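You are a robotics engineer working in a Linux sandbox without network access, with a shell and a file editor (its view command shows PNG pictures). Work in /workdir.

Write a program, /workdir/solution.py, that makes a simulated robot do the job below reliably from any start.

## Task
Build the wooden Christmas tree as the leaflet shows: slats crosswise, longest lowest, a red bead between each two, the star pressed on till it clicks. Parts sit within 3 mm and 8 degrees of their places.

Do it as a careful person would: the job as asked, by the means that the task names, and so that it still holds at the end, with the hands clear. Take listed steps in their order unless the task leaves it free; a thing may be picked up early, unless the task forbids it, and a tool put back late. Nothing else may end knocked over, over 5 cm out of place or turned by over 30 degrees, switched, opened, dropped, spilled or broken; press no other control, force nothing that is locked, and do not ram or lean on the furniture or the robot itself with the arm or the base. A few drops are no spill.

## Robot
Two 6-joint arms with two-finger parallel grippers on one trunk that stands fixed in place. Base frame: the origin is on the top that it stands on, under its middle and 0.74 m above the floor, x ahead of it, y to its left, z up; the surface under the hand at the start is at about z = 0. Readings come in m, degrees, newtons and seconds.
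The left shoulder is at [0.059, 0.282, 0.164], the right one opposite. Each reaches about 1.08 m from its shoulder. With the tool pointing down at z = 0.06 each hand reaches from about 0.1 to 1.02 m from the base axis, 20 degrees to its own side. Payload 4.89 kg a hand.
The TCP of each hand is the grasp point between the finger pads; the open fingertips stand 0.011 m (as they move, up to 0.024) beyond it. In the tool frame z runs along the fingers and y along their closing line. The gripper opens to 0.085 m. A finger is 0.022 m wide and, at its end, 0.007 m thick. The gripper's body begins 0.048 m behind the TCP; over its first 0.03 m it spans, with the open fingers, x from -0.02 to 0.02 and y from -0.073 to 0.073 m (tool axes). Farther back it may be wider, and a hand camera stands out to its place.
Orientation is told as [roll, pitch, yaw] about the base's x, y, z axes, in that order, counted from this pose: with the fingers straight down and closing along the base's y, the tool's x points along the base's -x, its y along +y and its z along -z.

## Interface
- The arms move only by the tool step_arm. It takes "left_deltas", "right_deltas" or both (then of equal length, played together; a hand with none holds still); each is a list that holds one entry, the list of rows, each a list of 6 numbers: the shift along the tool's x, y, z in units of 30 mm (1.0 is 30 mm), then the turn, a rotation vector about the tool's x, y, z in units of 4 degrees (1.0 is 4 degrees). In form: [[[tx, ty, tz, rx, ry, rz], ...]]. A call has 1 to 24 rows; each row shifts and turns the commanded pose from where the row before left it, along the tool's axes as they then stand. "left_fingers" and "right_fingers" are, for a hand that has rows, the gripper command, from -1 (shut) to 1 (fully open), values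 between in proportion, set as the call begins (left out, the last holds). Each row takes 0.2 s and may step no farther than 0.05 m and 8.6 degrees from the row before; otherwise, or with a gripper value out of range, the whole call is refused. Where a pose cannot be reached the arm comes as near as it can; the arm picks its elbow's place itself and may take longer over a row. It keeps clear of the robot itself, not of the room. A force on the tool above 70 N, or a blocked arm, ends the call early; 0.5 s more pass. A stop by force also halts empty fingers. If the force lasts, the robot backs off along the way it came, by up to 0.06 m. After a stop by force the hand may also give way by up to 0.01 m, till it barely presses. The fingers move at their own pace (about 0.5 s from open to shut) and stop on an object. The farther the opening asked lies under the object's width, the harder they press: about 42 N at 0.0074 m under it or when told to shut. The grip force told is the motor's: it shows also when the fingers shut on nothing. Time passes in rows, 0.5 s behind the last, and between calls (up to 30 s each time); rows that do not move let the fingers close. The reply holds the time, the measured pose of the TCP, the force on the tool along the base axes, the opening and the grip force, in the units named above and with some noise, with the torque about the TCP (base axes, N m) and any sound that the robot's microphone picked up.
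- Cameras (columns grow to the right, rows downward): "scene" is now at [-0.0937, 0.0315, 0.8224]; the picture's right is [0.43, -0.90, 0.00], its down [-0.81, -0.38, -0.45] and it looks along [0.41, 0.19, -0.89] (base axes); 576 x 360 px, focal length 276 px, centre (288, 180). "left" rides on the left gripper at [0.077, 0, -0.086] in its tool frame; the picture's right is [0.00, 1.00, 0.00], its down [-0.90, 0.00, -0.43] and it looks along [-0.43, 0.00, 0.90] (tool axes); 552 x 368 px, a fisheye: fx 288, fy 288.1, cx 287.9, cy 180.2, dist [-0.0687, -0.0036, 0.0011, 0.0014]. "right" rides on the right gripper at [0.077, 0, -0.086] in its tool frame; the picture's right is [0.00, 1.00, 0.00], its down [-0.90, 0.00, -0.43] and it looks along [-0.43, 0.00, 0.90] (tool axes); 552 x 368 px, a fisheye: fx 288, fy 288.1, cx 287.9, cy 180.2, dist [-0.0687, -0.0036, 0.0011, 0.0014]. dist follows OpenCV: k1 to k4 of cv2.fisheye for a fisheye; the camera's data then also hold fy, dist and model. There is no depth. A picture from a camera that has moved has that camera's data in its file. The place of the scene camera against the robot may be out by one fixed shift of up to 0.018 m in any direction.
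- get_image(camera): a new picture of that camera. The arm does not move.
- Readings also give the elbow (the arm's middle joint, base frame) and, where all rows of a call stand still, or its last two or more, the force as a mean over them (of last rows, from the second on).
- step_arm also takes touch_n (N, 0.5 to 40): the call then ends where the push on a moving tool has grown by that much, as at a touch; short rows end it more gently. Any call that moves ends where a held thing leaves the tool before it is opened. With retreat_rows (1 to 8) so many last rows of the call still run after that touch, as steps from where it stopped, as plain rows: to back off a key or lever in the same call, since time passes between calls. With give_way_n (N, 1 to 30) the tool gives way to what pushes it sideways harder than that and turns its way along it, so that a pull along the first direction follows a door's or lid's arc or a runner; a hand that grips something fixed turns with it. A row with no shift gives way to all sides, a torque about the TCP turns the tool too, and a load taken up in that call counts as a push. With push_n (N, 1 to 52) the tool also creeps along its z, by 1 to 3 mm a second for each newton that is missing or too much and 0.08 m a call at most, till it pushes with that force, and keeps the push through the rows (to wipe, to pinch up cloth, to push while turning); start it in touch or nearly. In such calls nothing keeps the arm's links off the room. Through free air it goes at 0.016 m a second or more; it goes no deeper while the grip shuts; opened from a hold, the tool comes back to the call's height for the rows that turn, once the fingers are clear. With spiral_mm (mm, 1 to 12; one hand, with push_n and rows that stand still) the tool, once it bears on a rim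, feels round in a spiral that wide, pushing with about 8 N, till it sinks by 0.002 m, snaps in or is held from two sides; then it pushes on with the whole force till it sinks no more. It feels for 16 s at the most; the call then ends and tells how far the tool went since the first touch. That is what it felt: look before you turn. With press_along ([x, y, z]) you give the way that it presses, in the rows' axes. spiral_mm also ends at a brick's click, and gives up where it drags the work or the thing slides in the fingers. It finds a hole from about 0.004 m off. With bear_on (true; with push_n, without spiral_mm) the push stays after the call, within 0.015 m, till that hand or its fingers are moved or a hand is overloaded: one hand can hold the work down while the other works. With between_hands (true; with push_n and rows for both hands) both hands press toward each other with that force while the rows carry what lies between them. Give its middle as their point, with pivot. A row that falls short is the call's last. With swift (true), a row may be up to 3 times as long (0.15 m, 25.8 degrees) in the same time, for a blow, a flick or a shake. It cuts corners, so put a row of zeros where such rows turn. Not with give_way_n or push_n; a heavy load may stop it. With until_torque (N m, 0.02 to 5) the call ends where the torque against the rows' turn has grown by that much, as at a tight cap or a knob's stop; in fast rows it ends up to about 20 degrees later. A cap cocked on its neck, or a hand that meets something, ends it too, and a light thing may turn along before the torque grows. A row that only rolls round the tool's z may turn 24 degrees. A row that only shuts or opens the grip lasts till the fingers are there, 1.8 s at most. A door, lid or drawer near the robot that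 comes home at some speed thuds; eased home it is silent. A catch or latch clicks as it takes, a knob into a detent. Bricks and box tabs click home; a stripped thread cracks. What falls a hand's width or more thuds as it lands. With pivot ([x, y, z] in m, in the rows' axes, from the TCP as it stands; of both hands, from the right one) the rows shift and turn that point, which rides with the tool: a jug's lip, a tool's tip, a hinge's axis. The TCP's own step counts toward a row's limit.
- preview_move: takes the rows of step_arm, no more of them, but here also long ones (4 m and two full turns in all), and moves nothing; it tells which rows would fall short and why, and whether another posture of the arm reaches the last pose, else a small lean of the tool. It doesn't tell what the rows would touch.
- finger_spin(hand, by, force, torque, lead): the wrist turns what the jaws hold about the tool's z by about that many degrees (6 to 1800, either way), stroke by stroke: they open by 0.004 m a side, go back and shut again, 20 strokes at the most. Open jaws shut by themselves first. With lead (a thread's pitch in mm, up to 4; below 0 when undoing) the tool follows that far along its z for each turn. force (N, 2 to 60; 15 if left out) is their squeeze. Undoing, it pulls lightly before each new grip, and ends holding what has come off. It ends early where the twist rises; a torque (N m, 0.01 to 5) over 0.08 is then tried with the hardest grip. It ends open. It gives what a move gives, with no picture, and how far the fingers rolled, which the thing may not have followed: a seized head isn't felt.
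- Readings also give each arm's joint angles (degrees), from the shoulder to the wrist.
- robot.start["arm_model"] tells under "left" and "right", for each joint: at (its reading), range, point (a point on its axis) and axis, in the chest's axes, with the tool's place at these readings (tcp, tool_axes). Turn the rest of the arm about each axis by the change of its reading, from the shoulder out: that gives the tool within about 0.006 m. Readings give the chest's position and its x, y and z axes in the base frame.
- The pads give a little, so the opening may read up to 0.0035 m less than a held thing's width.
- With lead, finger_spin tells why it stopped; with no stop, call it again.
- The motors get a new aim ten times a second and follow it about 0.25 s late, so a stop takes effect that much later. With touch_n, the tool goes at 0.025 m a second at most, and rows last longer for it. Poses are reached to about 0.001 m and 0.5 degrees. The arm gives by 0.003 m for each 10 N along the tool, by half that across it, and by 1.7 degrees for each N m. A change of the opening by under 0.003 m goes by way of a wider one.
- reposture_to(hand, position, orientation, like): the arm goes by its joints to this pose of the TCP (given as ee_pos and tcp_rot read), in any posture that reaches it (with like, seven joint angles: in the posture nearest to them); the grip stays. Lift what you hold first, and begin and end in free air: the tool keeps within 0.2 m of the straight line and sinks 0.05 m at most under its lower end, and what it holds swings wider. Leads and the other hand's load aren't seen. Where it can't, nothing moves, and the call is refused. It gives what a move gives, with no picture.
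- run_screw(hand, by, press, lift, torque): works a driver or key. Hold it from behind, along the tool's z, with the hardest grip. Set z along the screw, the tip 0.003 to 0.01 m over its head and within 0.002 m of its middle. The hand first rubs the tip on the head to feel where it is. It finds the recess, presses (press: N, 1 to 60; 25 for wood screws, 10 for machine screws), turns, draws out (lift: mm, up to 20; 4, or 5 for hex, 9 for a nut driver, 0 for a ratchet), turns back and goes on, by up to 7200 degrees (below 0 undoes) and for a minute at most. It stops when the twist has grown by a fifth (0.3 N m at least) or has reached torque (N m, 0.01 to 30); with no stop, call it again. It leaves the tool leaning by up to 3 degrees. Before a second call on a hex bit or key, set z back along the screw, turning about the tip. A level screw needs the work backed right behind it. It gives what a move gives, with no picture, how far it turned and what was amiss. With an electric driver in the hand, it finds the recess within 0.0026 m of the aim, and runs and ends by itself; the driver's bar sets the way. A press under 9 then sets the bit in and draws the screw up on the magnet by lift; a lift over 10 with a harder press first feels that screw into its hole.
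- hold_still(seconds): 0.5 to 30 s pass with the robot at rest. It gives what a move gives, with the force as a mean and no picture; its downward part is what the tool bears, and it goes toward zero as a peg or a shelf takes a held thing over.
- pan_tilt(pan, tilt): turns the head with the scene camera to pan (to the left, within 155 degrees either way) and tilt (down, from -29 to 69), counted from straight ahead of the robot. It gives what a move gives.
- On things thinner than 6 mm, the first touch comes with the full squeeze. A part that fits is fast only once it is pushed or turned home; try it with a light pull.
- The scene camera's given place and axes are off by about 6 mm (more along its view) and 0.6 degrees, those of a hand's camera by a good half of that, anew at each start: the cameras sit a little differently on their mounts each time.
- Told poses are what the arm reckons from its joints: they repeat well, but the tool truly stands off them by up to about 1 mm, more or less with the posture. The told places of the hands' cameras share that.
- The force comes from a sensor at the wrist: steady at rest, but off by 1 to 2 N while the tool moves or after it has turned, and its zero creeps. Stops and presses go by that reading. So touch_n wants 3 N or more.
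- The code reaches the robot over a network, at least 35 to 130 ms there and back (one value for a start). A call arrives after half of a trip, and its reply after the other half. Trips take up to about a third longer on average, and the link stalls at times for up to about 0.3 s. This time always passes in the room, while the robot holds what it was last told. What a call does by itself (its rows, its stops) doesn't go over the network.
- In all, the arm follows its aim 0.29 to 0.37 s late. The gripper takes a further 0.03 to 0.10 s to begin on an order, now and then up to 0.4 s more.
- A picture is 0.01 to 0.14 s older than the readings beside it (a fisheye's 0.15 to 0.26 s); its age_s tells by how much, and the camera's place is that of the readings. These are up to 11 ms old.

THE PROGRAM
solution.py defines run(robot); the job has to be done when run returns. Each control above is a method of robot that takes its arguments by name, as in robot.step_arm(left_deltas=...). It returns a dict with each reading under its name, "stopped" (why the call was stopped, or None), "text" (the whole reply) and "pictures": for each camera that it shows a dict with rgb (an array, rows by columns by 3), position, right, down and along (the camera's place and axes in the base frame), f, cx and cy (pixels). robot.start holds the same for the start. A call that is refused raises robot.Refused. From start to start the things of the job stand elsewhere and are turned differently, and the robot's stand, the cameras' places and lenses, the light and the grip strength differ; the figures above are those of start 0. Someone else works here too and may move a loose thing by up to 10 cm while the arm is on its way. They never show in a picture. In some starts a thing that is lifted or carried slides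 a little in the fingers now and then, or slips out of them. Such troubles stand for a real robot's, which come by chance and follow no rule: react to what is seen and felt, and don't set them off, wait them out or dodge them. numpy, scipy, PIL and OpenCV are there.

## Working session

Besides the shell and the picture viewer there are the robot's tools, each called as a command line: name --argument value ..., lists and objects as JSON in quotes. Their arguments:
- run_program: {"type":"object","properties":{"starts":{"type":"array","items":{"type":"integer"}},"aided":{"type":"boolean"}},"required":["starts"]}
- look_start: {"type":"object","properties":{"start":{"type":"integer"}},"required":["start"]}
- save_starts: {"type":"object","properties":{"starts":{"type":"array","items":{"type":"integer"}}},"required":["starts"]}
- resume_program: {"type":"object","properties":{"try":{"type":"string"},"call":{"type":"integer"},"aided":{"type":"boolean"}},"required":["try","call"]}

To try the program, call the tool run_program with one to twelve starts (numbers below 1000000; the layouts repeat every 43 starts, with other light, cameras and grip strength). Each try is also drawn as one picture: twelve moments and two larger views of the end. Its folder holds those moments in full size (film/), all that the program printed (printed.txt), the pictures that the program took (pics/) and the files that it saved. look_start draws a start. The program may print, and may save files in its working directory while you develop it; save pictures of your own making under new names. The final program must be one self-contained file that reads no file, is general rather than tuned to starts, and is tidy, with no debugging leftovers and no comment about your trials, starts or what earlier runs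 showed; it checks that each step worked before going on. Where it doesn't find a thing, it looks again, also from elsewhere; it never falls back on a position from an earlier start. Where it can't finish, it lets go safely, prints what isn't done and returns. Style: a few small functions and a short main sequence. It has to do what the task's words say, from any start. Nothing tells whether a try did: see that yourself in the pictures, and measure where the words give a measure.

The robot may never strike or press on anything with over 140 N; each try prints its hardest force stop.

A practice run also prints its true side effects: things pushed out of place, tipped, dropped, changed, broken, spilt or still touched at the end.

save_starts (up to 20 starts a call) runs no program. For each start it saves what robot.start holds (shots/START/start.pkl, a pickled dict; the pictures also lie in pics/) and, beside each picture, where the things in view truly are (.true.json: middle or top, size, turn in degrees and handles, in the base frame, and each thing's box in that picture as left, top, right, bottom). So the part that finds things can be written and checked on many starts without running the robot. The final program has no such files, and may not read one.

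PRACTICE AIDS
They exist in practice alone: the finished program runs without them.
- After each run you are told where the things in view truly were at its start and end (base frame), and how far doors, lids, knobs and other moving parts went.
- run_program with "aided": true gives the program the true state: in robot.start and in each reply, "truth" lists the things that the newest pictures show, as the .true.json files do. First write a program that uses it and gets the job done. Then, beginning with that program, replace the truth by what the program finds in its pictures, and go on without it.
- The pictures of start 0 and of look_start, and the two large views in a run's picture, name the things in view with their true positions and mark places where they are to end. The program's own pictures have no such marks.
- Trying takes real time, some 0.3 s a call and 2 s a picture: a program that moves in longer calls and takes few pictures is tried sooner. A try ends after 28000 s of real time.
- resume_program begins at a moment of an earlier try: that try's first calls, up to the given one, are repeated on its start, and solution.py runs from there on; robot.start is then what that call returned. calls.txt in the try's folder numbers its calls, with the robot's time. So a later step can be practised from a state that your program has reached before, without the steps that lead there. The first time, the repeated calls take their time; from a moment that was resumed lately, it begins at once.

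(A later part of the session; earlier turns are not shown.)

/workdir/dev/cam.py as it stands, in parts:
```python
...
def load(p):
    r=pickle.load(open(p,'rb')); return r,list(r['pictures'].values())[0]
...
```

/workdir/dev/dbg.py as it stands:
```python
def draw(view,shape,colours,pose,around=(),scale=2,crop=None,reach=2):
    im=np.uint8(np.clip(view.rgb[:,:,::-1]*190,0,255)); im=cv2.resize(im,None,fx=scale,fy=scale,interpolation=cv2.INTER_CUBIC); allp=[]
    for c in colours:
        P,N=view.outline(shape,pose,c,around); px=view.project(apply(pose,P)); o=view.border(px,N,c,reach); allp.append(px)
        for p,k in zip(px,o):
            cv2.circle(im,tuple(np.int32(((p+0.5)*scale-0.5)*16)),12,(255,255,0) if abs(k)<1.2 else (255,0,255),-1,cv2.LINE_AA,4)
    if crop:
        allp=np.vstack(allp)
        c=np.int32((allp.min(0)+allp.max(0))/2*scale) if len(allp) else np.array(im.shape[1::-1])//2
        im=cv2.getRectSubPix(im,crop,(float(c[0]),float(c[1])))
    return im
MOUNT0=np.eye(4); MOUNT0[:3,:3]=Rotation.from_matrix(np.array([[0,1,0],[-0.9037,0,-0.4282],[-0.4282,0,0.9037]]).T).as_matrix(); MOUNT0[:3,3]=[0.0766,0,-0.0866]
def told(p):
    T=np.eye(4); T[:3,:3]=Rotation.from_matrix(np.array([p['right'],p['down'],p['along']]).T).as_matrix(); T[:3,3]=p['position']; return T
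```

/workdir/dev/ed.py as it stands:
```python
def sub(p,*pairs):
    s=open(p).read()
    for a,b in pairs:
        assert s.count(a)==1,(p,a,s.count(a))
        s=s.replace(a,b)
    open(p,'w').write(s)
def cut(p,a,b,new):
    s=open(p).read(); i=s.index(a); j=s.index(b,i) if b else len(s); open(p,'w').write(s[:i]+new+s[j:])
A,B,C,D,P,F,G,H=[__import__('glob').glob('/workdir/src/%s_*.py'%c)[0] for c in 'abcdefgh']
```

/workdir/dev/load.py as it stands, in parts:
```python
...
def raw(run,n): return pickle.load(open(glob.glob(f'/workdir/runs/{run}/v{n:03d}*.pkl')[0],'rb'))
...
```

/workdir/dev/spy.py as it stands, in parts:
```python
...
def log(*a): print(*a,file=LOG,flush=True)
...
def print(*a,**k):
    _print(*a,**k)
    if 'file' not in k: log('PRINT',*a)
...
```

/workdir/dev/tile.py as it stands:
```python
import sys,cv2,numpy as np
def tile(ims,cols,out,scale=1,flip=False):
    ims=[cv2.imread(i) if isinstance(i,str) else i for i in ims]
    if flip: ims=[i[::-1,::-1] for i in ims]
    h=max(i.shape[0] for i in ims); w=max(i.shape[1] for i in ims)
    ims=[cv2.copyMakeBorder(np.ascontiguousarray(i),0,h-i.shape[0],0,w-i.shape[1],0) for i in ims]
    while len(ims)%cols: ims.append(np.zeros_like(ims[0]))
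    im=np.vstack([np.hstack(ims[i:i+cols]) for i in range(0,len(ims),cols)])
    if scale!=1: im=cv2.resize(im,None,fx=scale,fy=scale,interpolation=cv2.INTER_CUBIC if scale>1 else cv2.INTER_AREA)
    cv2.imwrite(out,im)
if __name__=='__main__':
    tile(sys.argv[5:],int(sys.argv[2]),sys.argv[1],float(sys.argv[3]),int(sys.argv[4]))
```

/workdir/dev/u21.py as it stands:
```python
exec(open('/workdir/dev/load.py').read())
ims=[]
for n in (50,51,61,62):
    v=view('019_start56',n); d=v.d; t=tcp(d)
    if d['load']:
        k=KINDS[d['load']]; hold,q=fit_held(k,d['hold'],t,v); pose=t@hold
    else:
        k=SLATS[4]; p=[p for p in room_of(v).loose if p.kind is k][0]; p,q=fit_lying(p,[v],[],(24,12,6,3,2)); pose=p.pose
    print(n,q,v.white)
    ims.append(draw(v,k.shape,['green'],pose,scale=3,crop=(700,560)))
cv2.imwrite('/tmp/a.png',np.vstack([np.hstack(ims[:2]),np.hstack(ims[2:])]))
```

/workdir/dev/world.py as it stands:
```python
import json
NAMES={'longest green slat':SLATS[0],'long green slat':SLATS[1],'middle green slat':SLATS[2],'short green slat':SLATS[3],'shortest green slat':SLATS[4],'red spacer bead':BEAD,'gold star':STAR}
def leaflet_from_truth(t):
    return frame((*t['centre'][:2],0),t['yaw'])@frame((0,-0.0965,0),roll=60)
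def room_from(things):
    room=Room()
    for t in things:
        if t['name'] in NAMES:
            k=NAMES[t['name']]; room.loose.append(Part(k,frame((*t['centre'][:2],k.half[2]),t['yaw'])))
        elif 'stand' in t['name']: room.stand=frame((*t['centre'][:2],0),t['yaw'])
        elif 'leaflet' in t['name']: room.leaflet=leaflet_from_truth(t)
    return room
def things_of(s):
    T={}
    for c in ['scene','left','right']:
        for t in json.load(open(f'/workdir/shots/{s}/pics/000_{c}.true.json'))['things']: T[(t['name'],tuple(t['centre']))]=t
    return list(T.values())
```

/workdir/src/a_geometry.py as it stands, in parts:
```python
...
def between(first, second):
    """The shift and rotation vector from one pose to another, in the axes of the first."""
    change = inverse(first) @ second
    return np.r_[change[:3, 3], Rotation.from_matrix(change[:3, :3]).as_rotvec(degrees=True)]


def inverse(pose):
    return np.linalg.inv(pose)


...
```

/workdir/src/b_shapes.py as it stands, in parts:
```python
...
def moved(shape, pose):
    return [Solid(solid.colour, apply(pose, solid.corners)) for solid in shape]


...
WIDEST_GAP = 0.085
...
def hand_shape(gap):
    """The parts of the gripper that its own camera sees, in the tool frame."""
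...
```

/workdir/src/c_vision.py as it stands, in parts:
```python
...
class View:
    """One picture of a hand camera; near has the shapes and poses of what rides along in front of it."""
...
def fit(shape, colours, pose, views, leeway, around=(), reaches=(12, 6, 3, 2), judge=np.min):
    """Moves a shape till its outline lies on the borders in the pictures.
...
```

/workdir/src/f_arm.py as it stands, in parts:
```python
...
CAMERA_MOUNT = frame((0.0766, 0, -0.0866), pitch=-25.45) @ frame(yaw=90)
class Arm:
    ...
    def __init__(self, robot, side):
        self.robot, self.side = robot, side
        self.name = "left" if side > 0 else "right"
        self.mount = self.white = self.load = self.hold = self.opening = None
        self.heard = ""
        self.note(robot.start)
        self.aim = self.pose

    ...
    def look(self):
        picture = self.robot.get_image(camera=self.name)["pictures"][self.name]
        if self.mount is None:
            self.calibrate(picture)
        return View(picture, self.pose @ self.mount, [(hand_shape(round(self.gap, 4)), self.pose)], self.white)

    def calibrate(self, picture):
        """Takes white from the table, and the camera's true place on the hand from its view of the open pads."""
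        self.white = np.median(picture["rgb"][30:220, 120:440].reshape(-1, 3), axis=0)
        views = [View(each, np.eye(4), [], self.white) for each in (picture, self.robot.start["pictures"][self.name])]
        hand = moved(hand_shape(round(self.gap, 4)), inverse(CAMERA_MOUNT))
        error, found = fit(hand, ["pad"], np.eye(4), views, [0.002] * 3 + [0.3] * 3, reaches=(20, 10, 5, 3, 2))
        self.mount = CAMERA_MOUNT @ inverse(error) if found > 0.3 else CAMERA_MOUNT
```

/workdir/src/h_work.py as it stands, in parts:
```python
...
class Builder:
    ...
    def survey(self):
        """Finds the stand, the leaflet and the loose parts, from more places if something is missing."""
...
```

View /tmp/a.png

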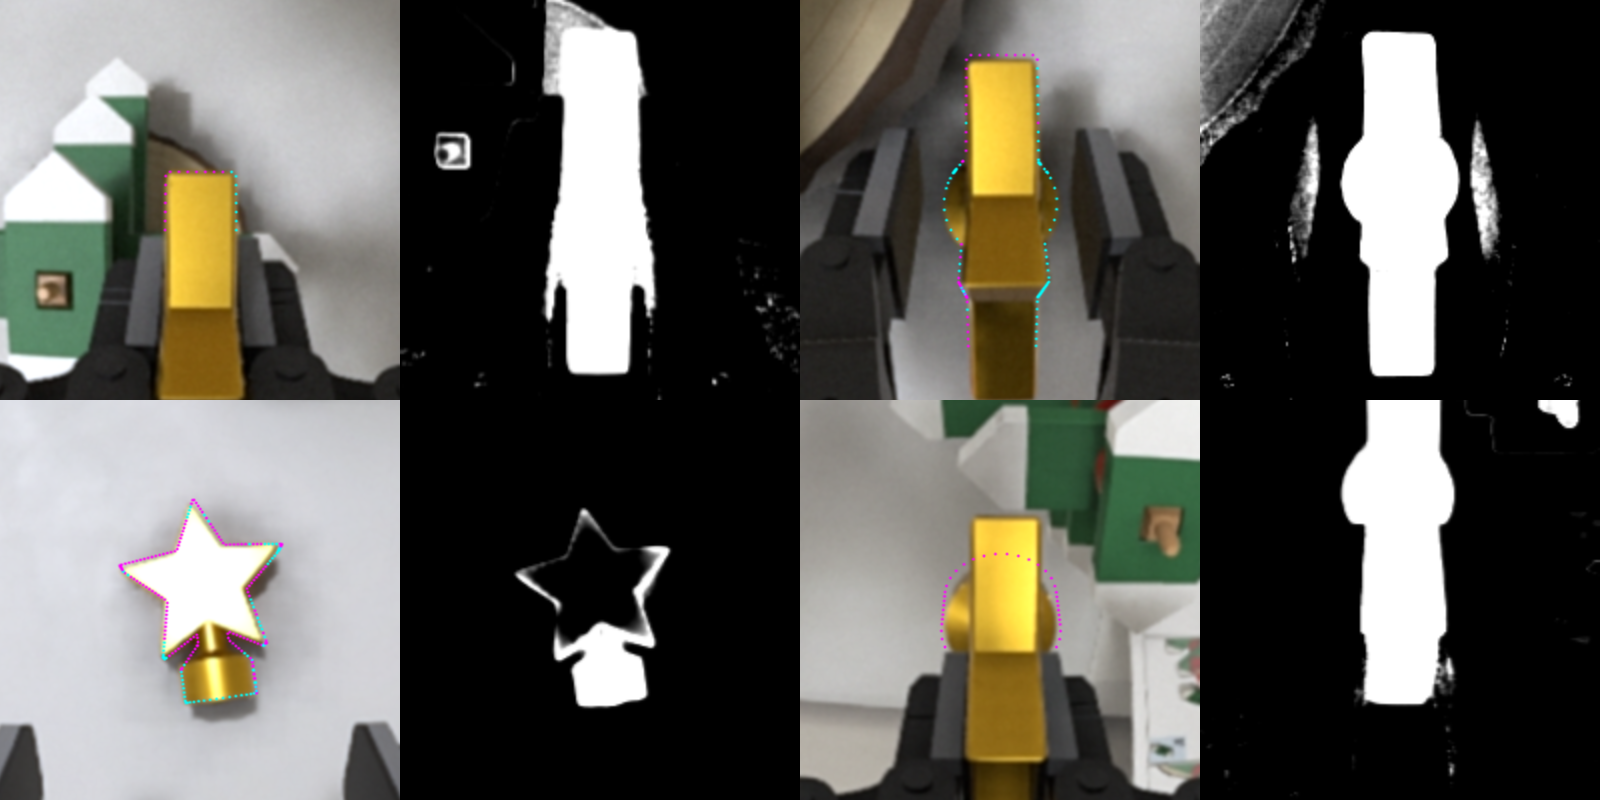

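```bash
cd /workdir && sed -i 's/v.white/d["white"]/; s#/tmp/a.png#/tmp/held56.png#' dev/u21.py && OMP_NUM_THREADS=1 python dev/u21.py
```

```text
50 0.5613874733876042 [151. 139. 127.]
51 0.25578667629852553 [151. 139. 127.]
61 0.18745248976452983 [151. 139. 127.]
62 0.3689022688155684 [151. 139. 127.]
```

View /tmp/held56.png

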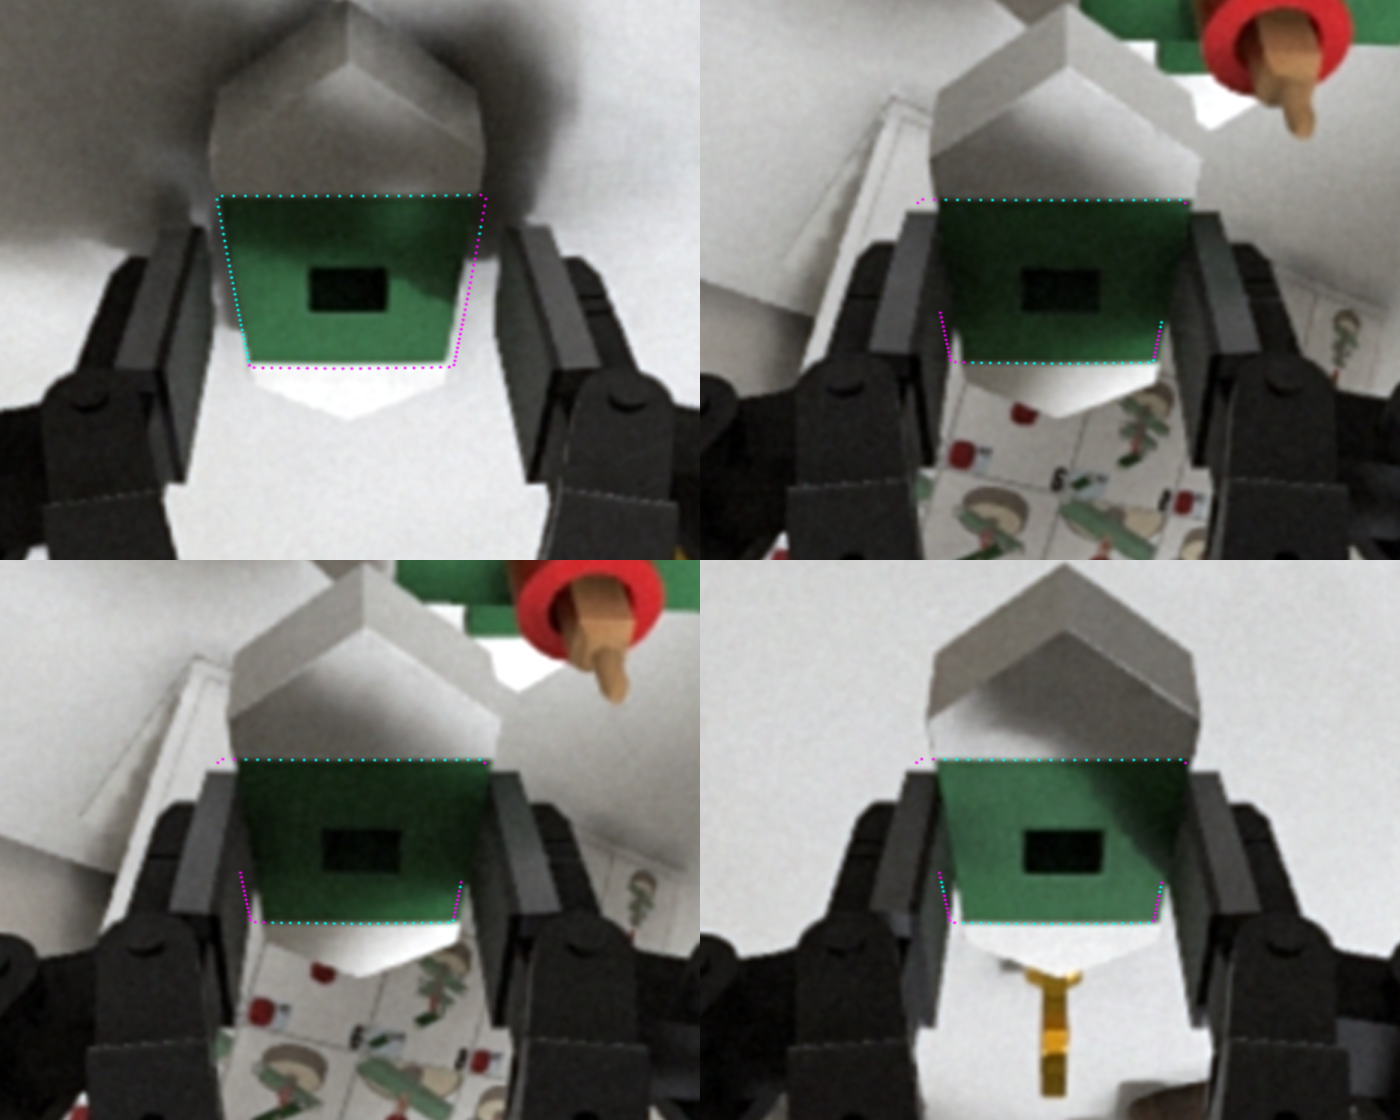

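```bash
cd /workdir && grep -h "FIT calibrate" runs/019_start56/log.txt; echo; for r in runs/019_* runs/018_*; do echo $r $(grep -h "FIT calibrate" $r/log.txt | sed 's/FIT calibrate//'); done; grep "FIT held\|FIT lying\|STEP" runs/019_start56/log.txt | cut -c1-140 | head -70
```

```text
     FIT calibrate [-0.6 -0.9  2.   0.1 -0.1  0.1] q0.48 
     FIT calibrate [-1.1 -3.9 -0.8  0.1 -0.   0.2] q0.76 

runs/019_start45 [-0.3 -0.6 -5.7 -0. 0.1 0.2] q0.79 [-3.2 -1.8 1.5 0.1 -0.1 0.3] q0.83
runs/019_start46 [-0.3 -1. 1.4 0.1 -0.1 -0.2] q0.76 [ 1.2 1.4 -0.4 -0.1 0.1 -0. ] q0.77
runs/019_start50 [-0.9 -1.7 -4.9 0. -0.1 0. ] q0.84 [ 2.7 0.9 -2.6 -0.1 0.2 0.1] q0.82
runs/019_start51 [-0.6 3.2 -1.1 -0.2 -0.1 -0.1] q0.96 [-0.5 2.8 -3.3 -0.2 -0.1 -0.2] q0.87
runs/019_start52 [-1.4 -1.5 3.9 0.1 -0. -0.1] q0.96 [ 0.4 1.3 -2.1 -0.1 -0. -0.2] q0.54
runs/019_start55 [-1. -2. -7.3 -0. 0. 0.2] q0.98 [ 0.7 -3.9 -6.6 0.1 0. -0. ] q0.88
runs/019_start56 [-0.6 -0.9 2. 0.1 -0.1 0.1] q0.48 [-1.1 -3.9 -0.8 0.1 -0. 0.2] q0.76
runs/019_start57 [ 0.1 -0.9 -2.7 -0. -0. -0. ] q0.88 [-0.3 0.8 -1. -0. 0. 0.2] q0.92
runs/019_start58 [ 2. -2. -6.2 -0. 0.1 0. ] q0.72 [-1.1 -2.6 -8.7 -0. -0. 0.2] q0.70
runs/019_start59 [-2.2 -2. -6.2 -0. -0.2 -0. ] q0.89 [-0.4 -1.2 -2.9 0. 0. 0. ] q0.76
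runs/019_start60 [-1.9 -2.5 6.3 0.2 -0.1 0. ] q0.85 [-3. 0.2 4. 0. -0.2 -0. ] q0.91
runs/019_start61 [-3. 0.4 1. 0. -0.1 0.1] q0.95 [ 4.2 -3.1 -7.3 0. 0.2 -0. ] q0.94
runs/018_start43 [-1.8 -1.3 -1.8 0. -0.1 -0. ] q0.91 [ 0.2 -0.4 1. 0. -0. -0.1] q0.80
runs/018_start44 [-1. 1.5 -6.8 -0.1 -0.1 -0. ] q0.97 [-2.2 -2.9 2.3 0.2 -0.1 0. ] q0.66
runs/018_start45 [-0.3 -0.6 -5.7 -0. 0.1 0.2] q0.81 [-3.2 -1.8 1.5 0.1 -0.1 0.3] q0.82
runs/018_start46
runs/018_start47 [ 2. -0.7 -5.8 -0.1 0.1 -0.1] q0.74 [-0.2 2.9 -5.8 -0.2 -0.1 -0. ] q0.82
runs/018_start48 [ 0.5 0.2 -3.7 -0. -0. -0.2] q0.91 [ 1.7 -1.7 -3.5 0. 0. -0.1] q0.77
runs/018_start49 [-1.8 1.8 6.3 0. -0.1 -0.1] q0.92 [ 6. -2.7 -3.3 0.1 0.3 -0.2] q0.76
runs/018_start50
runs/018_start51
runs/018_start52
runs/018_start53 [-0. -0.3 -0.3 0. 0. 0.1] q0.93 [ 0.7 4.3 0.6 -0.2 0. 0. ] q0.89
runs/018_start54 [-3. 1.2 -5.5 -0.1 -0.1 0.2] q0.78 [-2.8 2.1 -4.1 -0.2 -0.1 0.2] q0.85
STEP 0 longest slat left  open 47 polar [  6.3 379.5  91.   85.8 -20.    0. ] grip [-46.    0.   21.1]
     FIT lying longest slat [-0.2  1.5  0.   0.   0.   0.2] q0.94 ERR [-0.4 -0.1 -0.5] yaw 0.3 tilt 0.0/0
     FIT lying longest slat [0.2 0.  0.  0.  0.  0.1] q0.88 ERR [-0.4  0.1 -0.5] yaw 0.4 tilt 0.0/0
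     FIT held [ 0.5  0.  -0.7  0.  -0.1 -0.1] q0.96 ERR [-0.3  1.2 -1.2] yaw -0.0 tilt 0.3/0
     FIT held [ 0.  -0.   0.   0.  -0.1 -0. ] q0.97 ERR [-0.3  0.6 -0.9] yaw -0.2 tilt 0.3/0
     FIT held [-0.  -0.   0.1  0.  -0.  -0. ] q0.95 ERR [ 0.   0.7 -1.6] yaw -0.7 tilt 0.2/0
     FIT held [ 0.1  0.  -0.1  0.  -0.   0. ] q0.97 ERR [ 0.5  0.7 -1.1] yaw -0.2 tilt 0.4/0
STEP 1 bead right  open 44 polar [ 61.9 373.2  48.5  -1.9 -40.   -0. ] grip [-5.5 -9.5 16.6]
     FIT lying bead [-3.7  3.1  0.   0.   0.   0. ] q0.89 ERR [ 0.5  3.6 -0.5] yaw 0.0 tilt 0.0/0
     FIT lying bead [-0.3  0.1  0.   0.   0.   0. ] q0.63 ERR [ 0.2  3.8 -0.5] yaw 0.0 tilt 0.0/0
     FIT held [-0.4 -0.2 -0.5 -1.5  0.8  0. ] q0.38 ERR [1.3 1.9 0. ] yaw 0.0 tilt 2.0/1
     FIT held [-0.4 -0.2  0.1 -0.3  0.2  0. ] q0.46 ERR [0.9 1.8 0.3] yaw 0.0 tilt 2.0/1
STEP 2 long slat left  open 47 polar [  69.9  291.1   73.2 -165.7  -30.     0. ] grip [22.   0.  21.1]
     FIT lying long slat [-3.   0.7  0.   0.   0.  -0.4] q0.84 ERR [-0.5 -0.9 -0.5] yaw -0.2 tilt 0.0/0
     FIT lying long slat [ 0.6 -0.   0.   0.   0.   0.2] q0.95 ERR [-0.4 -0.4 -0.5] yaw 0.1 tilt 0.0/0
     FIT held [-0.1 -0.1 -0.8 -0.   0.2  0.2] q0.92 ERR [-1.   0.8  0.1] yaw -0.2 tilt 0.3/0
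     FIT held [ 0.2 -0.1  0.1 -0.  -0.1  0. ] q0.89 ERR [-1.1  0.5  0.1] yaw -0.2 tilt 0.1/0
STEP 3 bead right  open 44 polar [ 47.5 408.3  48.5  -2.5 -40.    0. ] grip [-7.8 -7.8 16.6]
     FIT lying bead [-0.4  3.8  0.   0.   0.   0. ] q0.92 ERR [ 1.6  4.  -0.5] yaw 0.0 tilt 0.0/0
     FIT lying bead [-0.7 -0.3  0.   0.   0.   0. ] q0.74 ERR [ 0.9  3.7 -0.5] yaw 0.0 tilt 0.0/0
     FIT held [ 0.4  0.7  0.8 -0.1  0.1 -0. ] q0.39 ERR [ 2.   3.2 -0.8] yaw 0.0 tilt 0.1/1
     FIT held [-0.   0.2 -0.  -0.1  0.1 -0. ] q0.41 ERR [ 2.2  3.8 -0.8] yaw 0.0 tilt 0.1/1
STEP 4 middle slat left  open 47 polar [ 31.7 260.8  91.   48.1 -20.    0. ] grip [-22.   -0.   21.1]
     FIT lying middle slat [-0.7  0.5  0.   0.   0.   0.1] q0.85 ERR [ 0.2  0.6 -0.5] yaw -0.2 tilt 0.0/0
     FIT lying middle slat [-0.7  0.4  0.   0.   0.   0.2] q0.92 ERR [-0.3 -0.  -0.5] yaw 0.0 tilt 0.0/0
     FIT held [ 0.1  0.1 -0.6  0.  -0.4 -0. ] q0.93 ERR [ 0.7  1.1 -0.2] yaw -0.3 tilt 0.6/0
     FIT held [ 0.1 -0.  -0.1  0.  -0.  -0. ] q0.94 ERR [ 0.4  0.4 -0.5] yaw -0.5 tilt 0.3/0
STEP 5 bead right  open 44 polar [ 39.1 354.6  73.5   5.9 -30.    0. ] grip [-7.8 -7.8 17.4]
     FIT lying bead [-1.5  2.6  0.   0.   0.   0. ] q0.88 ERR [ 1.6  3.5 -0.5] yaw 0.0 tilt 0.0/0
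     FIT lying bead [-0.8 -1.3  0.   0.   0.   0. ] q0.52 ERR [ 0.9  2.2 -0.5] yaw 0.0 tilt 0.0/0
     FIT held [-0.6 -0.3  0.9 -0.8  0.8 -0. ] q0.39 ERR [ 2.   1.7 -1.2] yaw 0.0 tilt 1.1/1
     FIT held [-0.9 -0.6  0.5 -0.6  0.6 -0. ] q0.46 ERR [ 0.4  0.9 -0.7] yaw 0.0 tilt 1.9/1
STEP 6 short slat left  open 47 polar [-10.5 509.3  91.  -61.1 -20.    0. ] grip [10.  -0.  21.1]
     FIT lying short slat [ 0.2  0.1  0.   0.   0.  -0.5] q0.93 ERR [-0.6 -0.4 -0.5] yaw -0.0 tilt 0.0/0
     FIT lying short slat [0.  0.  0.  0.  0.  0.3] q0.90 ERR [-0.6 -0.4 -0.5] yaw 0.2 tilt 0.0/0
     FIT held [-1.2 -0.  -0.7  0.   0.7 -0.1] q0.92 ERR [-0.5  1.2 -1.1] yaw 0.3 tilt 0.8/0
     FIT held [ 0.2 -0.   0.2  0.  -0.1 -0. ] q0.90 ERR [-1.5  1.2 -0.4] yaw -0.5 tilt 0.7/0
STEP 7 bead right  open 44 polar [ 53.8 414.8  91.3  -8.8 -20.   -0. ] grip [-7.8 -7.8 17.4]
     FIT lying bead [-2.5  1.3  0.   0.   0.   0. ] q0.84 ERR [ 1.5  2.5 -0.5] yaw 0.0 tilt 0.0/0
     FIT lying bead [-1.1  0.1  0.   0.   0.   0. ] q0.56 ERR [ 0.4  2.7 -0.5] yaw 0.0 tilt 0.0/0
     FIT held [-0.6 -0.1 -0.8 -1.7  1.7 -0. ] q0.52 ERR [ 1.4  1.4 -0.9] yaw 0.0 tilt 2.4/0
     FIT held [-0.7 -0.3  0.6 -1.1  1.1 -0. ] q0.58 ERR [ 1.   0.7 -0.9] yaw 0.0 tilt 4.0/0
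STEP 8 shortest slat right  open 47 polar [  3.2 361.4  91.   60.5 -20.    0. ] grip [-10.   -0.   21.1]
     FIT lying shortest slat [ 1.1 -0.2  0.   0.   0.  -0.4] q0.77 ERR [ 0.   2.3 -0.5] yaw -0.7 tilt 0.0/0
     FIT lying shortest slat [-1.   1.4  0.   0.   0.   0.4] q0.56 ERR [-1.6  2.  -0.5] yaw -0.3 tilt 0.0/0
     FIT held [-0.1  0.3 -1.1  0.   0.8  0. ] q0.26 ERR [ 1.4  0.7 -1. ] yaw 0.3 tilt 0.9/0
     FIT held [-0.8  0.2 -0.8  0.   0.9  0. ] q0.21 ERR [ 0.3 -0.2 -0.9] yaw -0.0 tilt 1.3/0
STEP 8 shortest slat right  open 47 polar [  1.9 270.6  91.   -1.7 -20.   -0. ] grip [10.   0.  21.1]
     FIT lying shortest slat [-1.6  1.5  0.   0.   0.  -0.7] q0.83 ERR [ 1.3  1.1 -0.5] yaw -0.4 tilt 0.0/0
     FIT lying shortest slat [ 0.3  0.1  0.   0.   0.  -0.4] q0.48 ERR [ 0.9  1.  -0.5] yaw -0.8 tilt 0.0/0
     FIT held [-0.  -0.2 -1.2 -0.  -0.7  0. ] q0.19 ERR [ 2.4  0.5 -0.9] yaw -0.4 tilt 0.7/0
     FIT held [ 0.7 -0.2 -0.7 -0.  -0.9  0. ] q0.37 ERR [-0.8  0.8 -0.5] yaw -0.1 tilt 0.8/0
STEP 8 shortest slat left  open 47 polar [-48.1 693.   91.  -43.2 -20.   -0. ] grip [10.  -0.  21.1]
     FIT lying shortest slat [-2.8  0.3  0.   0.   0.   1.3] q0.88 ERR [-1.  -0.1 -0.5] yaw -0.1 tilt 0.0/0
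     FIT lying shortest slat [-1.1 -0.2  0.   0.   0.   0. ] q0.90 ERR [-0.8 -1.2 -0.5] yaw -0.0 tilt 0.0/0
     FIT held [-1.  -0.  -1.7  0.   0.5  0. ] q0.88 ERR [ 1.6  1.4 -1.6] yaw -0.5 tilt 0.5/0
     FIT held [-0.5  0.  -0.3  0.   0.2  0. ] q0.95 ERR [ 1.3  1.5 -1.1] yaw -0.5 tilt 0.6/0
STEP 9 star left  open 34 polar [-38.5 568.4 124.  -54.1  -0.    0. ] grip [0. 0. 6.]
     FIT lying star [ 0.1  0.6  0.   0.   0.  -0. ] q0.78 ERR [-0.8  0.7  0. ] yaw -0.6 tilt 0.0/0
     FIT lying star [-0.9 -0.2  0.   0.   0.  -0.1] q0.84 ERR [-0.7 -0.2  0. ] yaw -0.7 tilt 0.0/0
     FIT held [-0.3 -0.   0.5 -0.   0.2 -0. ] q0.79 ERR [-1.1 -0.  -0.2] yaw -0.0 tilt 0.2/0
     FIT held [-0.2  0.  -0.5  0.   0.1  0. ] q0.91 ERR [-0.3 -0.  -1. ] yaw 0.0 tilt 0.2/0
```

```bash
cd /workdir && ls runs/019_start56/pics | head -8; cat runs/019_start56/pics/000_right.json | head -40; cat > dev/u22.py <<'E'
exec(open('/workdir/dev/load.py').read())
import json
def startpic(run,h):
    j=json.load(open(f'/workdir/runs/{run}/pics/000_{h}.json')); j['rgb']=cv2.imread(f'/workdir/runs/{run}/pics/000_{h}.png')[:,:,::-1]; return j
if __name__=='__main__':
  ims=[]
  for run,h,n in (('019_start56','right',1),('019_start52','left',4)):
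    d=raw(run,n); assert d['hand']==h
    pics=[d['picture'],startpic(run,h)]
    white=np.median(pics[0]['rgb'][30:220,120:440].reshape(-1,3),axis=0)
    views=[View(p,np.eye(4),[],white) for p in pics]
    hand=moved(hand_shape(round(d['gap'],4)),inverse(CAMERA_MOUNT))
    T,q=fit(hand,['pad'],np.eye(4),views,[.002]*3+[.3]*3,reaches=(20,10,5,3,2)); print(q,between(np.eye(4),T)*[1e3,1e3,1e3,1,1,1],white)
    ims+=[draw(v,hand,['pad'],T,scale=3,crop=(1400,330)) for v in views]
  cv2.imwrite('/tmp/cal56.png',np.vstack(ims))
E
OMP_NUM_THREADS=1 python dev/u22.py
```

```text
000_left.json
000_left.png
000_right.json
000_right.png
000_scene.json
000_scene.png
006_right.json
006_right.png
{"position": [0.4798, -0.0653, 0.3511], "right": [0.0019, 1.0, 0.0012], "down": [0.9024, -0.0022, 0.4309], "along": [0.4309, 0.0003, -0.9024], "f": 288.0, "cx": 287.9, "cy": 180.2, "fy": 288.1, "dist": [-0.0687, -0.0036, 0.0011, 0.0014], "model": "fisheye", "age_s": 0.206}0.477586801625248 [-0.63 -0.93  1.98  0.05 -0.06  0.07] [151. 139. 127.]
0.5392638276741656 [ 0.43  1.32 -2.07 -0.09 -0.05 -0.24] [157. 146. 125.]
```

View /tmp/cal56.png

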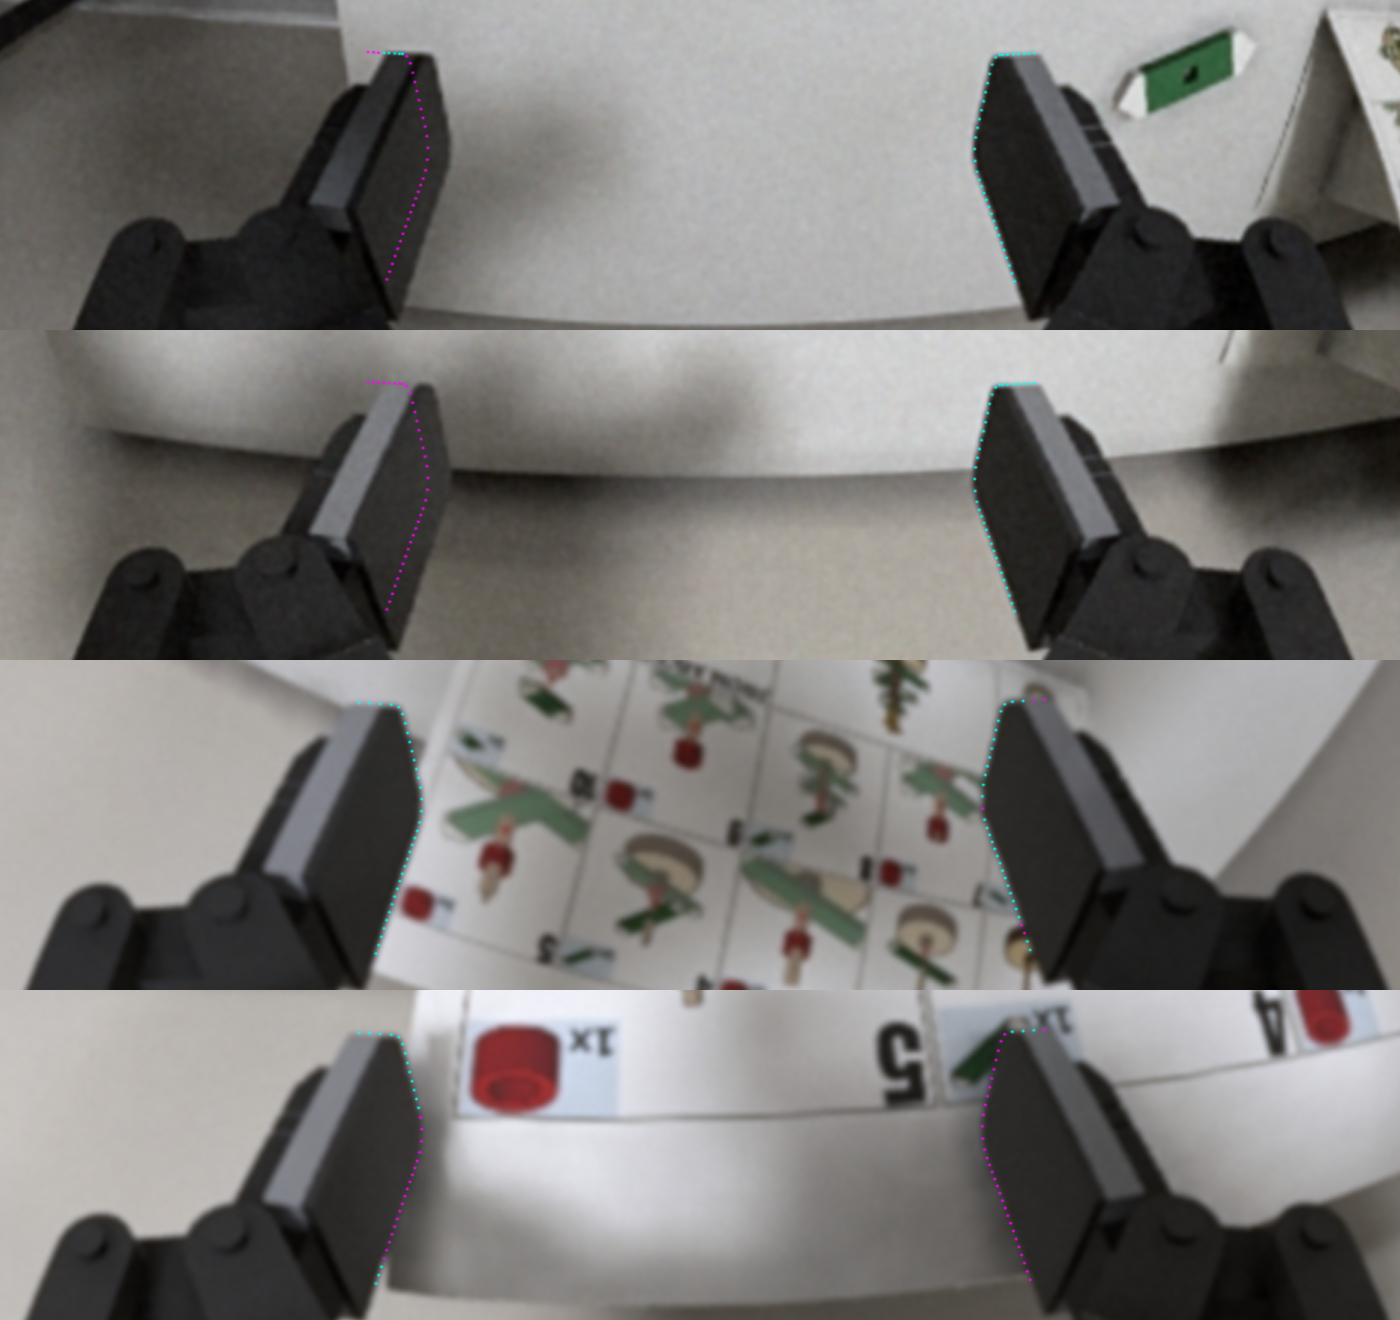

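```bash
cd /workdir && cat > dev/u23.py <<'E'
__name__='x'; exec(open('/workdir/dev/u22.py').read())
MM=[1e3,1e3,1e3,1,1,1]
def cal(pics,white,gap):
    hand=moved(hand_shape(round(gap,4)),inverse(CAMERA_MOUNT))
    T,q=fit(hand,['pad'],np.eye(4),[View(p,np.eye(4),[],white) for p in pics],[.002]*3+[.3]*3,reaches=(20,10,5,3,2))
    return between(np.eye(4),T)[:3]*1000,q
for run in sorted(os.path.basename(r) for r in glob.glob('/workdir/runs/01[89]_*')):
    ds=[pickle.load(open(f,'rb')) for f in sorted(glob.glob(f'/workdir/runs/{run}/v00[1-6]*survey.pkl'))]
    for h in('right','left'):
        P=[d for d in ds if d['hand']==h]
        if not P: continue
        pics=[startpic(run,h)]+[d['picture'] for d in P]; gap=P[0]['gap']
        white=np.median(pics[1]['rgb'][30:220,120:440].reshape(-1,3),axis=0)
        t=time.time(); a=cal(pics[:2],white,gap); b=cal(pics,white,gap); t=time.time()-t
        c=cal([dict(pics[0],rgb=np.max([p['rgb'] for p in pics],axis=0))],white,gap)
        print(run[4:],h[0],*['%s q%.2f |'%(np.round(x,1),q) for x,q in(a,b,c)],'%.1fs'%t, '<<<' if max(np.abs(a[0]-b[0]).max(),np.abs(b[0]-c[0]).max())>0.8 else '')
E
OMP_NUM_THREADS=1 python dev/u23.py
```

```text
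start43 r [-1.8 -1.3 -1.8] q0.91 | [-1.7 -1.2 -1.8] q0.92 | [-1.8 -1.3 -1.7] q0.98 | 0.2s 
start43 l [ 0.2 -0.4  1. ] q0.80 | [ 0.2 -0.4  1. ] q0.81 | [ 0.2 -0.4  0.9] q0.96 | 0.1s 
start44 r [-1.   1.5 -6.8] q0.97 | [-1.   1.5 -6.9] q0.95 | [-0.9  1.4 -6.5] q0.95 | 0.1s 
start44 l [-2.2 -2.9  2.3] q0.66 | [-2.2 -2.9  2.4] q0.76 | [-2.2 -2.9  2.3] q0.96 | 0.1s 
start45 r [-0.3 -0.6 -5.7] q0.81 | [-0.3 -0.6 -5.8] q0.76 | [-0.3 -0.7 -5.5] q0.94 | 0.1s 
start45 l [-3.2 -1.8  1.5] q0.82 | [-3.2 -1.8  1.6] q0.89 | [-3.2 -1.8  1.4] q0.95 | 0.1s 
start47 r [ 2.  -0.7 -5.8] q0.74 | [ 2.  -0.7 -5.9] q0.82 | [ 2.  -0.7 -5.7] q0.96 | 0.1s 
start47 l [-0.2  2.9 -5.8] q0.82 | [-0.1  2.9 -6. ] q0.88 | [-0.2  2.8 -5.8] q0.96 | 0.1s 
start48 r [ 0.5  0.2 -3.7] q0.91 | [ 0.5  0.3 -3.8] q0.89 | [ 0.6  0.2 -3.6] q0.97 | 0.1s 
start48 l [ 1.7 -1.7 -3.5] q0.77 | [ 1.8 -1.8 -3.7] q0.87 | [ 1.7 -1.7 -3.5] q0.97 | 0.1s 
start49 r [-1.8  1.8  6.3] q0.92 | [-1.8  1.9  6.5] q0.92 | [-1.8  1.8  5.9] q0.93 | 0.1s 
start49 l [ 6.  -2.7 -3.3] q0.76 | [ 6.1 -2.7 -3.4] q0.86 | [ 6.  -2.7 -3.3] q0.97 | 0.1s 
start53 r [-0.  -0.3 -0.3] q0.93 | [ 0.  -0.3 -0.3] q0.90 | [ 0.  -0.3 -0.3] q0.97 | 0.1s 
start53 l [0.7 4.3 0.6] q0.89 | [0.8 4.3 0.6] q0.92 | [0.7 4.2 0.6] q0.98 | 0.1s 
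start54 r [-3.   1.2 -5.5] q0.78 | [-3.1  1.2 -5.6] q0.88 | [-3.   1.2 -5.4] q0.95 | 0.1s 
start54 l [-2.8  2.1 -4.1] q0.85 | [-2.9  2.1 -4.2] q0.90 | [-2.8  2.1 -4.1] q0.96 | 0.1s 
start45 r [-0.3 -0.6 -5.7] q0.79 | [-0.3 -0.6 -5.8] q0.79 | [-0.3 -0.7 -5.5] q0.94 | 0.1s 
start45 l [-3.2 -1.8  1.5] q0.83 | [-3.2 -1.8  1.5] q0.89 | [-3.2 -1.8  1.4] q0.95 | 0.1s 
start46 r [-0.3 -1.   1.4] q0.76 | [-0.3 -1.   1.5] q0.85 | [-0.3 -1.   1.4] q0.98 | 0.1s 
start46 l [ 1.2  1.4 -0.4] q0.77 | [ 1.2  1.4 -0.5] q0.85 | [ 1.2  1.4 -0.4] q0.98 | 0.1s 
start50 r [-0.9 -1.7 -4.9] q0.84 | [-0.9 -1.8 -5. ] q0.90 | [-0.9 -1.8 -4.8] q0.97 | 0.1s 
start50 l [ 2.7  0.9 -2.6] q0.82 | [ 2.8  0.9 -2.7] q0.85 | [ 2.7  0.8 -2.5] q0.97 | 0.1s 
start51 r [-0.6  3.2 -1.1] q0.96 | [-0.6  3.2 -1.1] q0.93 | [-0.5  3.1 -1. ] q0.97 | 0.1s 
start51 l [-0.5  2.8 -3.3] q0.87 | [-0.5  2.8 -3.4] q0.90 | [-0.6  2.7 -3.3] q0.96 | 0.1s 
start52 r [-1.4 -1.5  3.9] q0.96 | [-1.4 -1.5  3.9] q0.92 | [-1.3 -1.5  3.7] q0.95 | 0.1s 
start52 l [ 0.4  1.3 -2.1] q0.54 | [ 0.5  1.2 -2.2] q0.75 | [ 0.5  1.2 -2. ] q0.91 | 0.1s 
start55 r [-1.  -2.  -7.3] q0.98 | [-1.1 -2.  -7.4] q0.97 | [-1.  -1.9 -7. ] q0.94 | 0.1s 
start55 l [ 0.7 -3.9 -6.6] q0.88 | [ 0.8 -4.  -6.8] q0.90 | [ 0.7 -3.9 -6.5] q0.92 | 0.1s 
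start56 r [-0.6 -0.9  2. ] q0.48 | [1.1 0.2 8.1] q0.74 | [0.8 0.1 6.8] q0.73 | 0.1s <<<
start56 l [-1.1 -3.9 -0.8] q0.76 | [-1.1 -3.9 -0.8] q0.75 | [-1.1 -3.8 -0.8] q0.96 | 0.1s 
start57 r [ 0.1 -0.9 -2.7] q0.88 | [ 0.2 -0.9 -2.7] q0.89 | [ 0.1 -0.8 -2.6] q0.98 | 0.1s 
start57 l [-0.3  0.8 -1. ] q0.92 | [-0.3  0.8 -1. ] q0.94 | [-0.3  0.8 -1. ] q0.97 | 0.1s 
start58 r [ 2.  -2.  -6.2] q0.72 | [ 2.  -2.  -6.3] q0.76 | [ 1.9 -2.  -6.1] q0.96 | 0.1s 
start58 l [-1.1 -2.6 -8.7] q0.70 | [-1.  -2.7 -8.9] q0.74 | [-1.  -2.7 -8.4] q0.89 | 0.1s 
start59 r [-2.2 -2.  -6.2] q0.89 | [-2.2 -2.  -6.3] q0.88 | [-2.2 -2.  -6. ] q0.95 | 0.1s 
start59 l [-0.4 -1.2 -2.9] q0.76 | [-0.4 -1.3 -3.1] q0.83 | [-0.4 -1.3 -3. ] q0.97 | 0.1s 
start60 r [-1.9 -2.5  6.3] q0.85 | [-1.9 -2.5  6.4] q0.90 | [-1.9 -2.5  6. ] q0.94 | 0.1s 
start60 l [-3.   0.2  4. ] q0.91 | [-3.   0.2  4. ] q0.84 | [-2.9  0.2  3.9] q0.97 | 0.1s 
start61 r [-3.   0.4  1. ] q0.95 | [-3.   0.5  1. ] q0.96 | [-2.9  0.4  0.9] q0.98 | 0.1s 
start61 l [ 4.2 -3.1 -7.3] q0.94 | [ 4.3 -3.2 -7.4] q0.91 | [ 4.1 -3.1 -7. ] q0.94 | 0.1s 
```

```bash
cd /workdir && cat > /tmp/e2.py <<'E'
exec(open('/workdir/dev/ed.py').read())
sub(F,('''        self.mount = self.white = self.load = self.hold = self.opening = None
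        self.heard = ""
''','''        self.white = self.load = self.hold = self.opening = None
        self.mount, self.samples, self.heard = CAMERA_MOUNT, [robot.start["pictures"][self.name]], ""
'''),
('''        if self.mount is None:
            self.calibrate(picture)
''','''        if len(self.samples) < 4 and self.gap > WIDEST_GAP - 0.005:
            self.samples.append(picture)
            self.calibrate()
'''))
cut(F,'    def calibrate(self, picture):',None,'''    def calibrate(self):
        """Takes white from the table, and the camera's true place on the hand from its first views of the open pads."""
        self.white = np.median(self.samples[1]["rgb"][30:220, 120:440].reshape(-1, 3), axis=0)
        views = [View(picture, np.eye(4), [], self.white) for picture in self.samples]
        hand = moved(hand_shape(round(self.gap, 4)), inverse(CAMERA_MOUNT))
        error, found = fit(hand, ["pad"], np.eye(4), views, (0.002, 0.002, 0.004, 0.3, 0.3, 0.3),
                           reaches=(20, 20, 10, 5, 3, 2))
        if found > 0.3:
            self.mount = CAMERA_MOUNT @ inverse(error)
''')
E
python /tmp/e2.py; sed -i 's/\[.002\]\*3+\[.3\]\*3,reaches=(20,10,5,3,2))/[.002,.002,.004]+[.3]*3,reaches=(20,20,10,5,3,2))/' dev/u23.py; OMP_NUM_THREADS=1 python dev/u23.py | awk 'NR%4==0 || /<<</ || /start56/ || /start58/'
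python - <<'E'
import re,glob,collections,numpy as np
Q=collections.defaultdict(list)
for f in glob.glob('/workdir/runs/01[89]_*/log.txt'):
    k=None
    for l in open(f):
        if l.startswith('STEP'): k=l.split()[2] if l.split()[2] in('bead','star') else 'shortest' if 'shortest' in l else 'slat'
        m=re.search(r'FIT (held|lying|sits|sight_post).* q(\d\.\d\d)',l)
        if m: Q[m[1],k].append(float(m[2]))
for k in sorted(Q): print(k,len(Q[k]),np.sort(Q[k])[:8],np.median(Q[k]))
E
```

```text
start44 l [-2.2 -2.9  2.4] q0.66 | [-2.2 -3.   2.4] q0.76 | [-2.2 -2.9  2.4] q0.97 | 0.2s 
start47 l [-0.2  3.  -6. ] q0.82 | [-0.1  3.  -6.1] q0.88 | [-0.2  3.  -6.1] q0.98 | 0.1s 
start49 l [ 6.  -2.7 -3.5] q0.77 | [ 6.1 -2.7 -3.5] q0.86 | [ 6.  -2.7 -3.4] q0.98 | 0.2s 
start54 l [-2.8  2.2 -4.3] q0.86 | [-2.9  2.2 -4.3] q0.90 | [-2.8  2.2 -4.3] q0.97 | 0.2s 
start46 l [ 1.2  1.4 -0.4] q0.77 | [ 1.2  1.4 -0.5] q0.85 | [ 1.2  1.4 -0.5] q0.98 | 0.1s 
start51 l [-0.5  2.9 -3.4] q0.87 | [-0.5  2.9 -3.4] q0.90 | [-0.6  2.8 -3.5] q0.97 | 0.1s 
start55 l [ 0.7 -3.8 -6.8] q0.89 | [ 0.8 -3.9 -6.9] q0.90 | [ 0.7 -3.8 -6.8] q0.94 | 0.2s 
start56 r [1.  0.1 8.2] q0.65 | [1.1 0.  8.4] q0.74 | [1.  0.  8.3] q0.90 | 0.2s 
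start56 l [-1.1 -3.9 -0.8] q0.76 | [-1.1 -3.9 -0.8] q0.76 | [-1.1 -3.8 -0.9] q0.96 | 0.1s 
start57 l [-0.3  0.8 -1.1] q0.94 | [-0.3  0.9 -1.1] q0.94 | [-0.3  0.8 -1.1] q0.97 | 0.2s 
start58 r [ 2.  -1.9 -6.4] q0.72 | [ 2.  -1.9 -6.4] q0.76 | [ 1.9 -1.9 -6.4] q0.98 | 0.1s 
start58 l [-1.  -2.5 -9.1] q0.70 | [-1.  -2.5 -9.1] q0.75 | [-1.  -2.5 -9. ] q0.94 | 0.2s 
start59 l [-0.4 -1.2 -3. ] q0.76 | [-0.4 -1.2 -3.1] q0.83 | [-0.4 -1.3 -3.1] q0.98 | 0.2s 
start61 l [ 4.3 -3.  -7.5] q0.94 | [ 4.3 -3.  -7.6] q0.91 | [ 4.2 -3.  -7.5] q0.98 | 0.2s 
('held', 'bead') 162 [0.38 0.39 0.39 0.41 0.46 0.46 0.52 0.53] 0.84
('held', 'shortest') 48 [0.19 0.21 0.26 0.37 0.72 0.77 0.78 0.79] 0.91
('held', 'slat') 202 [0.   0.6  0.65 0.7  0.73 0.74 0.74 0.74] 0.925
('held', 'star') 40 [0.58 0.7  0.73 0.75 0.76 0.77 0.77 0.78] 0.875
('lying', 'bead') 172 [0.   0.   0.   0.16 0.22 0.34 0.52 0.56] 0.875
('lying', 'shortest') 48 [0.48 0.56 0.76 0.77 0.81 0.82 0.82 0.83] 0.92
('lying', 'slat') 184 [0.63 0.73 0.76 0.78 0.79 0.79 0.8  0.81] 0.93
('lying', 'star') 40 [0.73 0.77 0.78 0.78 0.79 0.8  0.8  0.81] 0.845
('sight_post', 'bead') 81 [0.77 0.77 0.78 0.78 0.78 0.8  0.81 0.81] 0.9
('sight_post', 'shortest') 20 [0.79 0.84 0.85 0.85 0.87 0.88 0.89 0.89] 0.895
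('sight_post', 'slat') 86 [0.57 0.58 0.6  0.62 0.65 0.69 0.73 0.75] 0.87
('sight_post', 'star') 20 [0.56 0.6  0.61 0.78 0.81 0.82 0.83 0.84] 0.87
('sits', 'bead') 80 [0.66 0.72 0.76 0.77 0.78 0.83 0.84 0.85] 0.92
('sits', 'shortest') 20 [0.92 0.95 0.95 0.96 0.96 0.96 0.97 0.97] 0.97
('sits', 'slat') 80 [0.52 0.74 0.79 0.79 0.85 0.89 0.9  0.9 ] 0.98
('sits', 'star') 20 [0.71 0.79 0.8  0.8  0.81 0.82 0.83 0.84] 0.855
```

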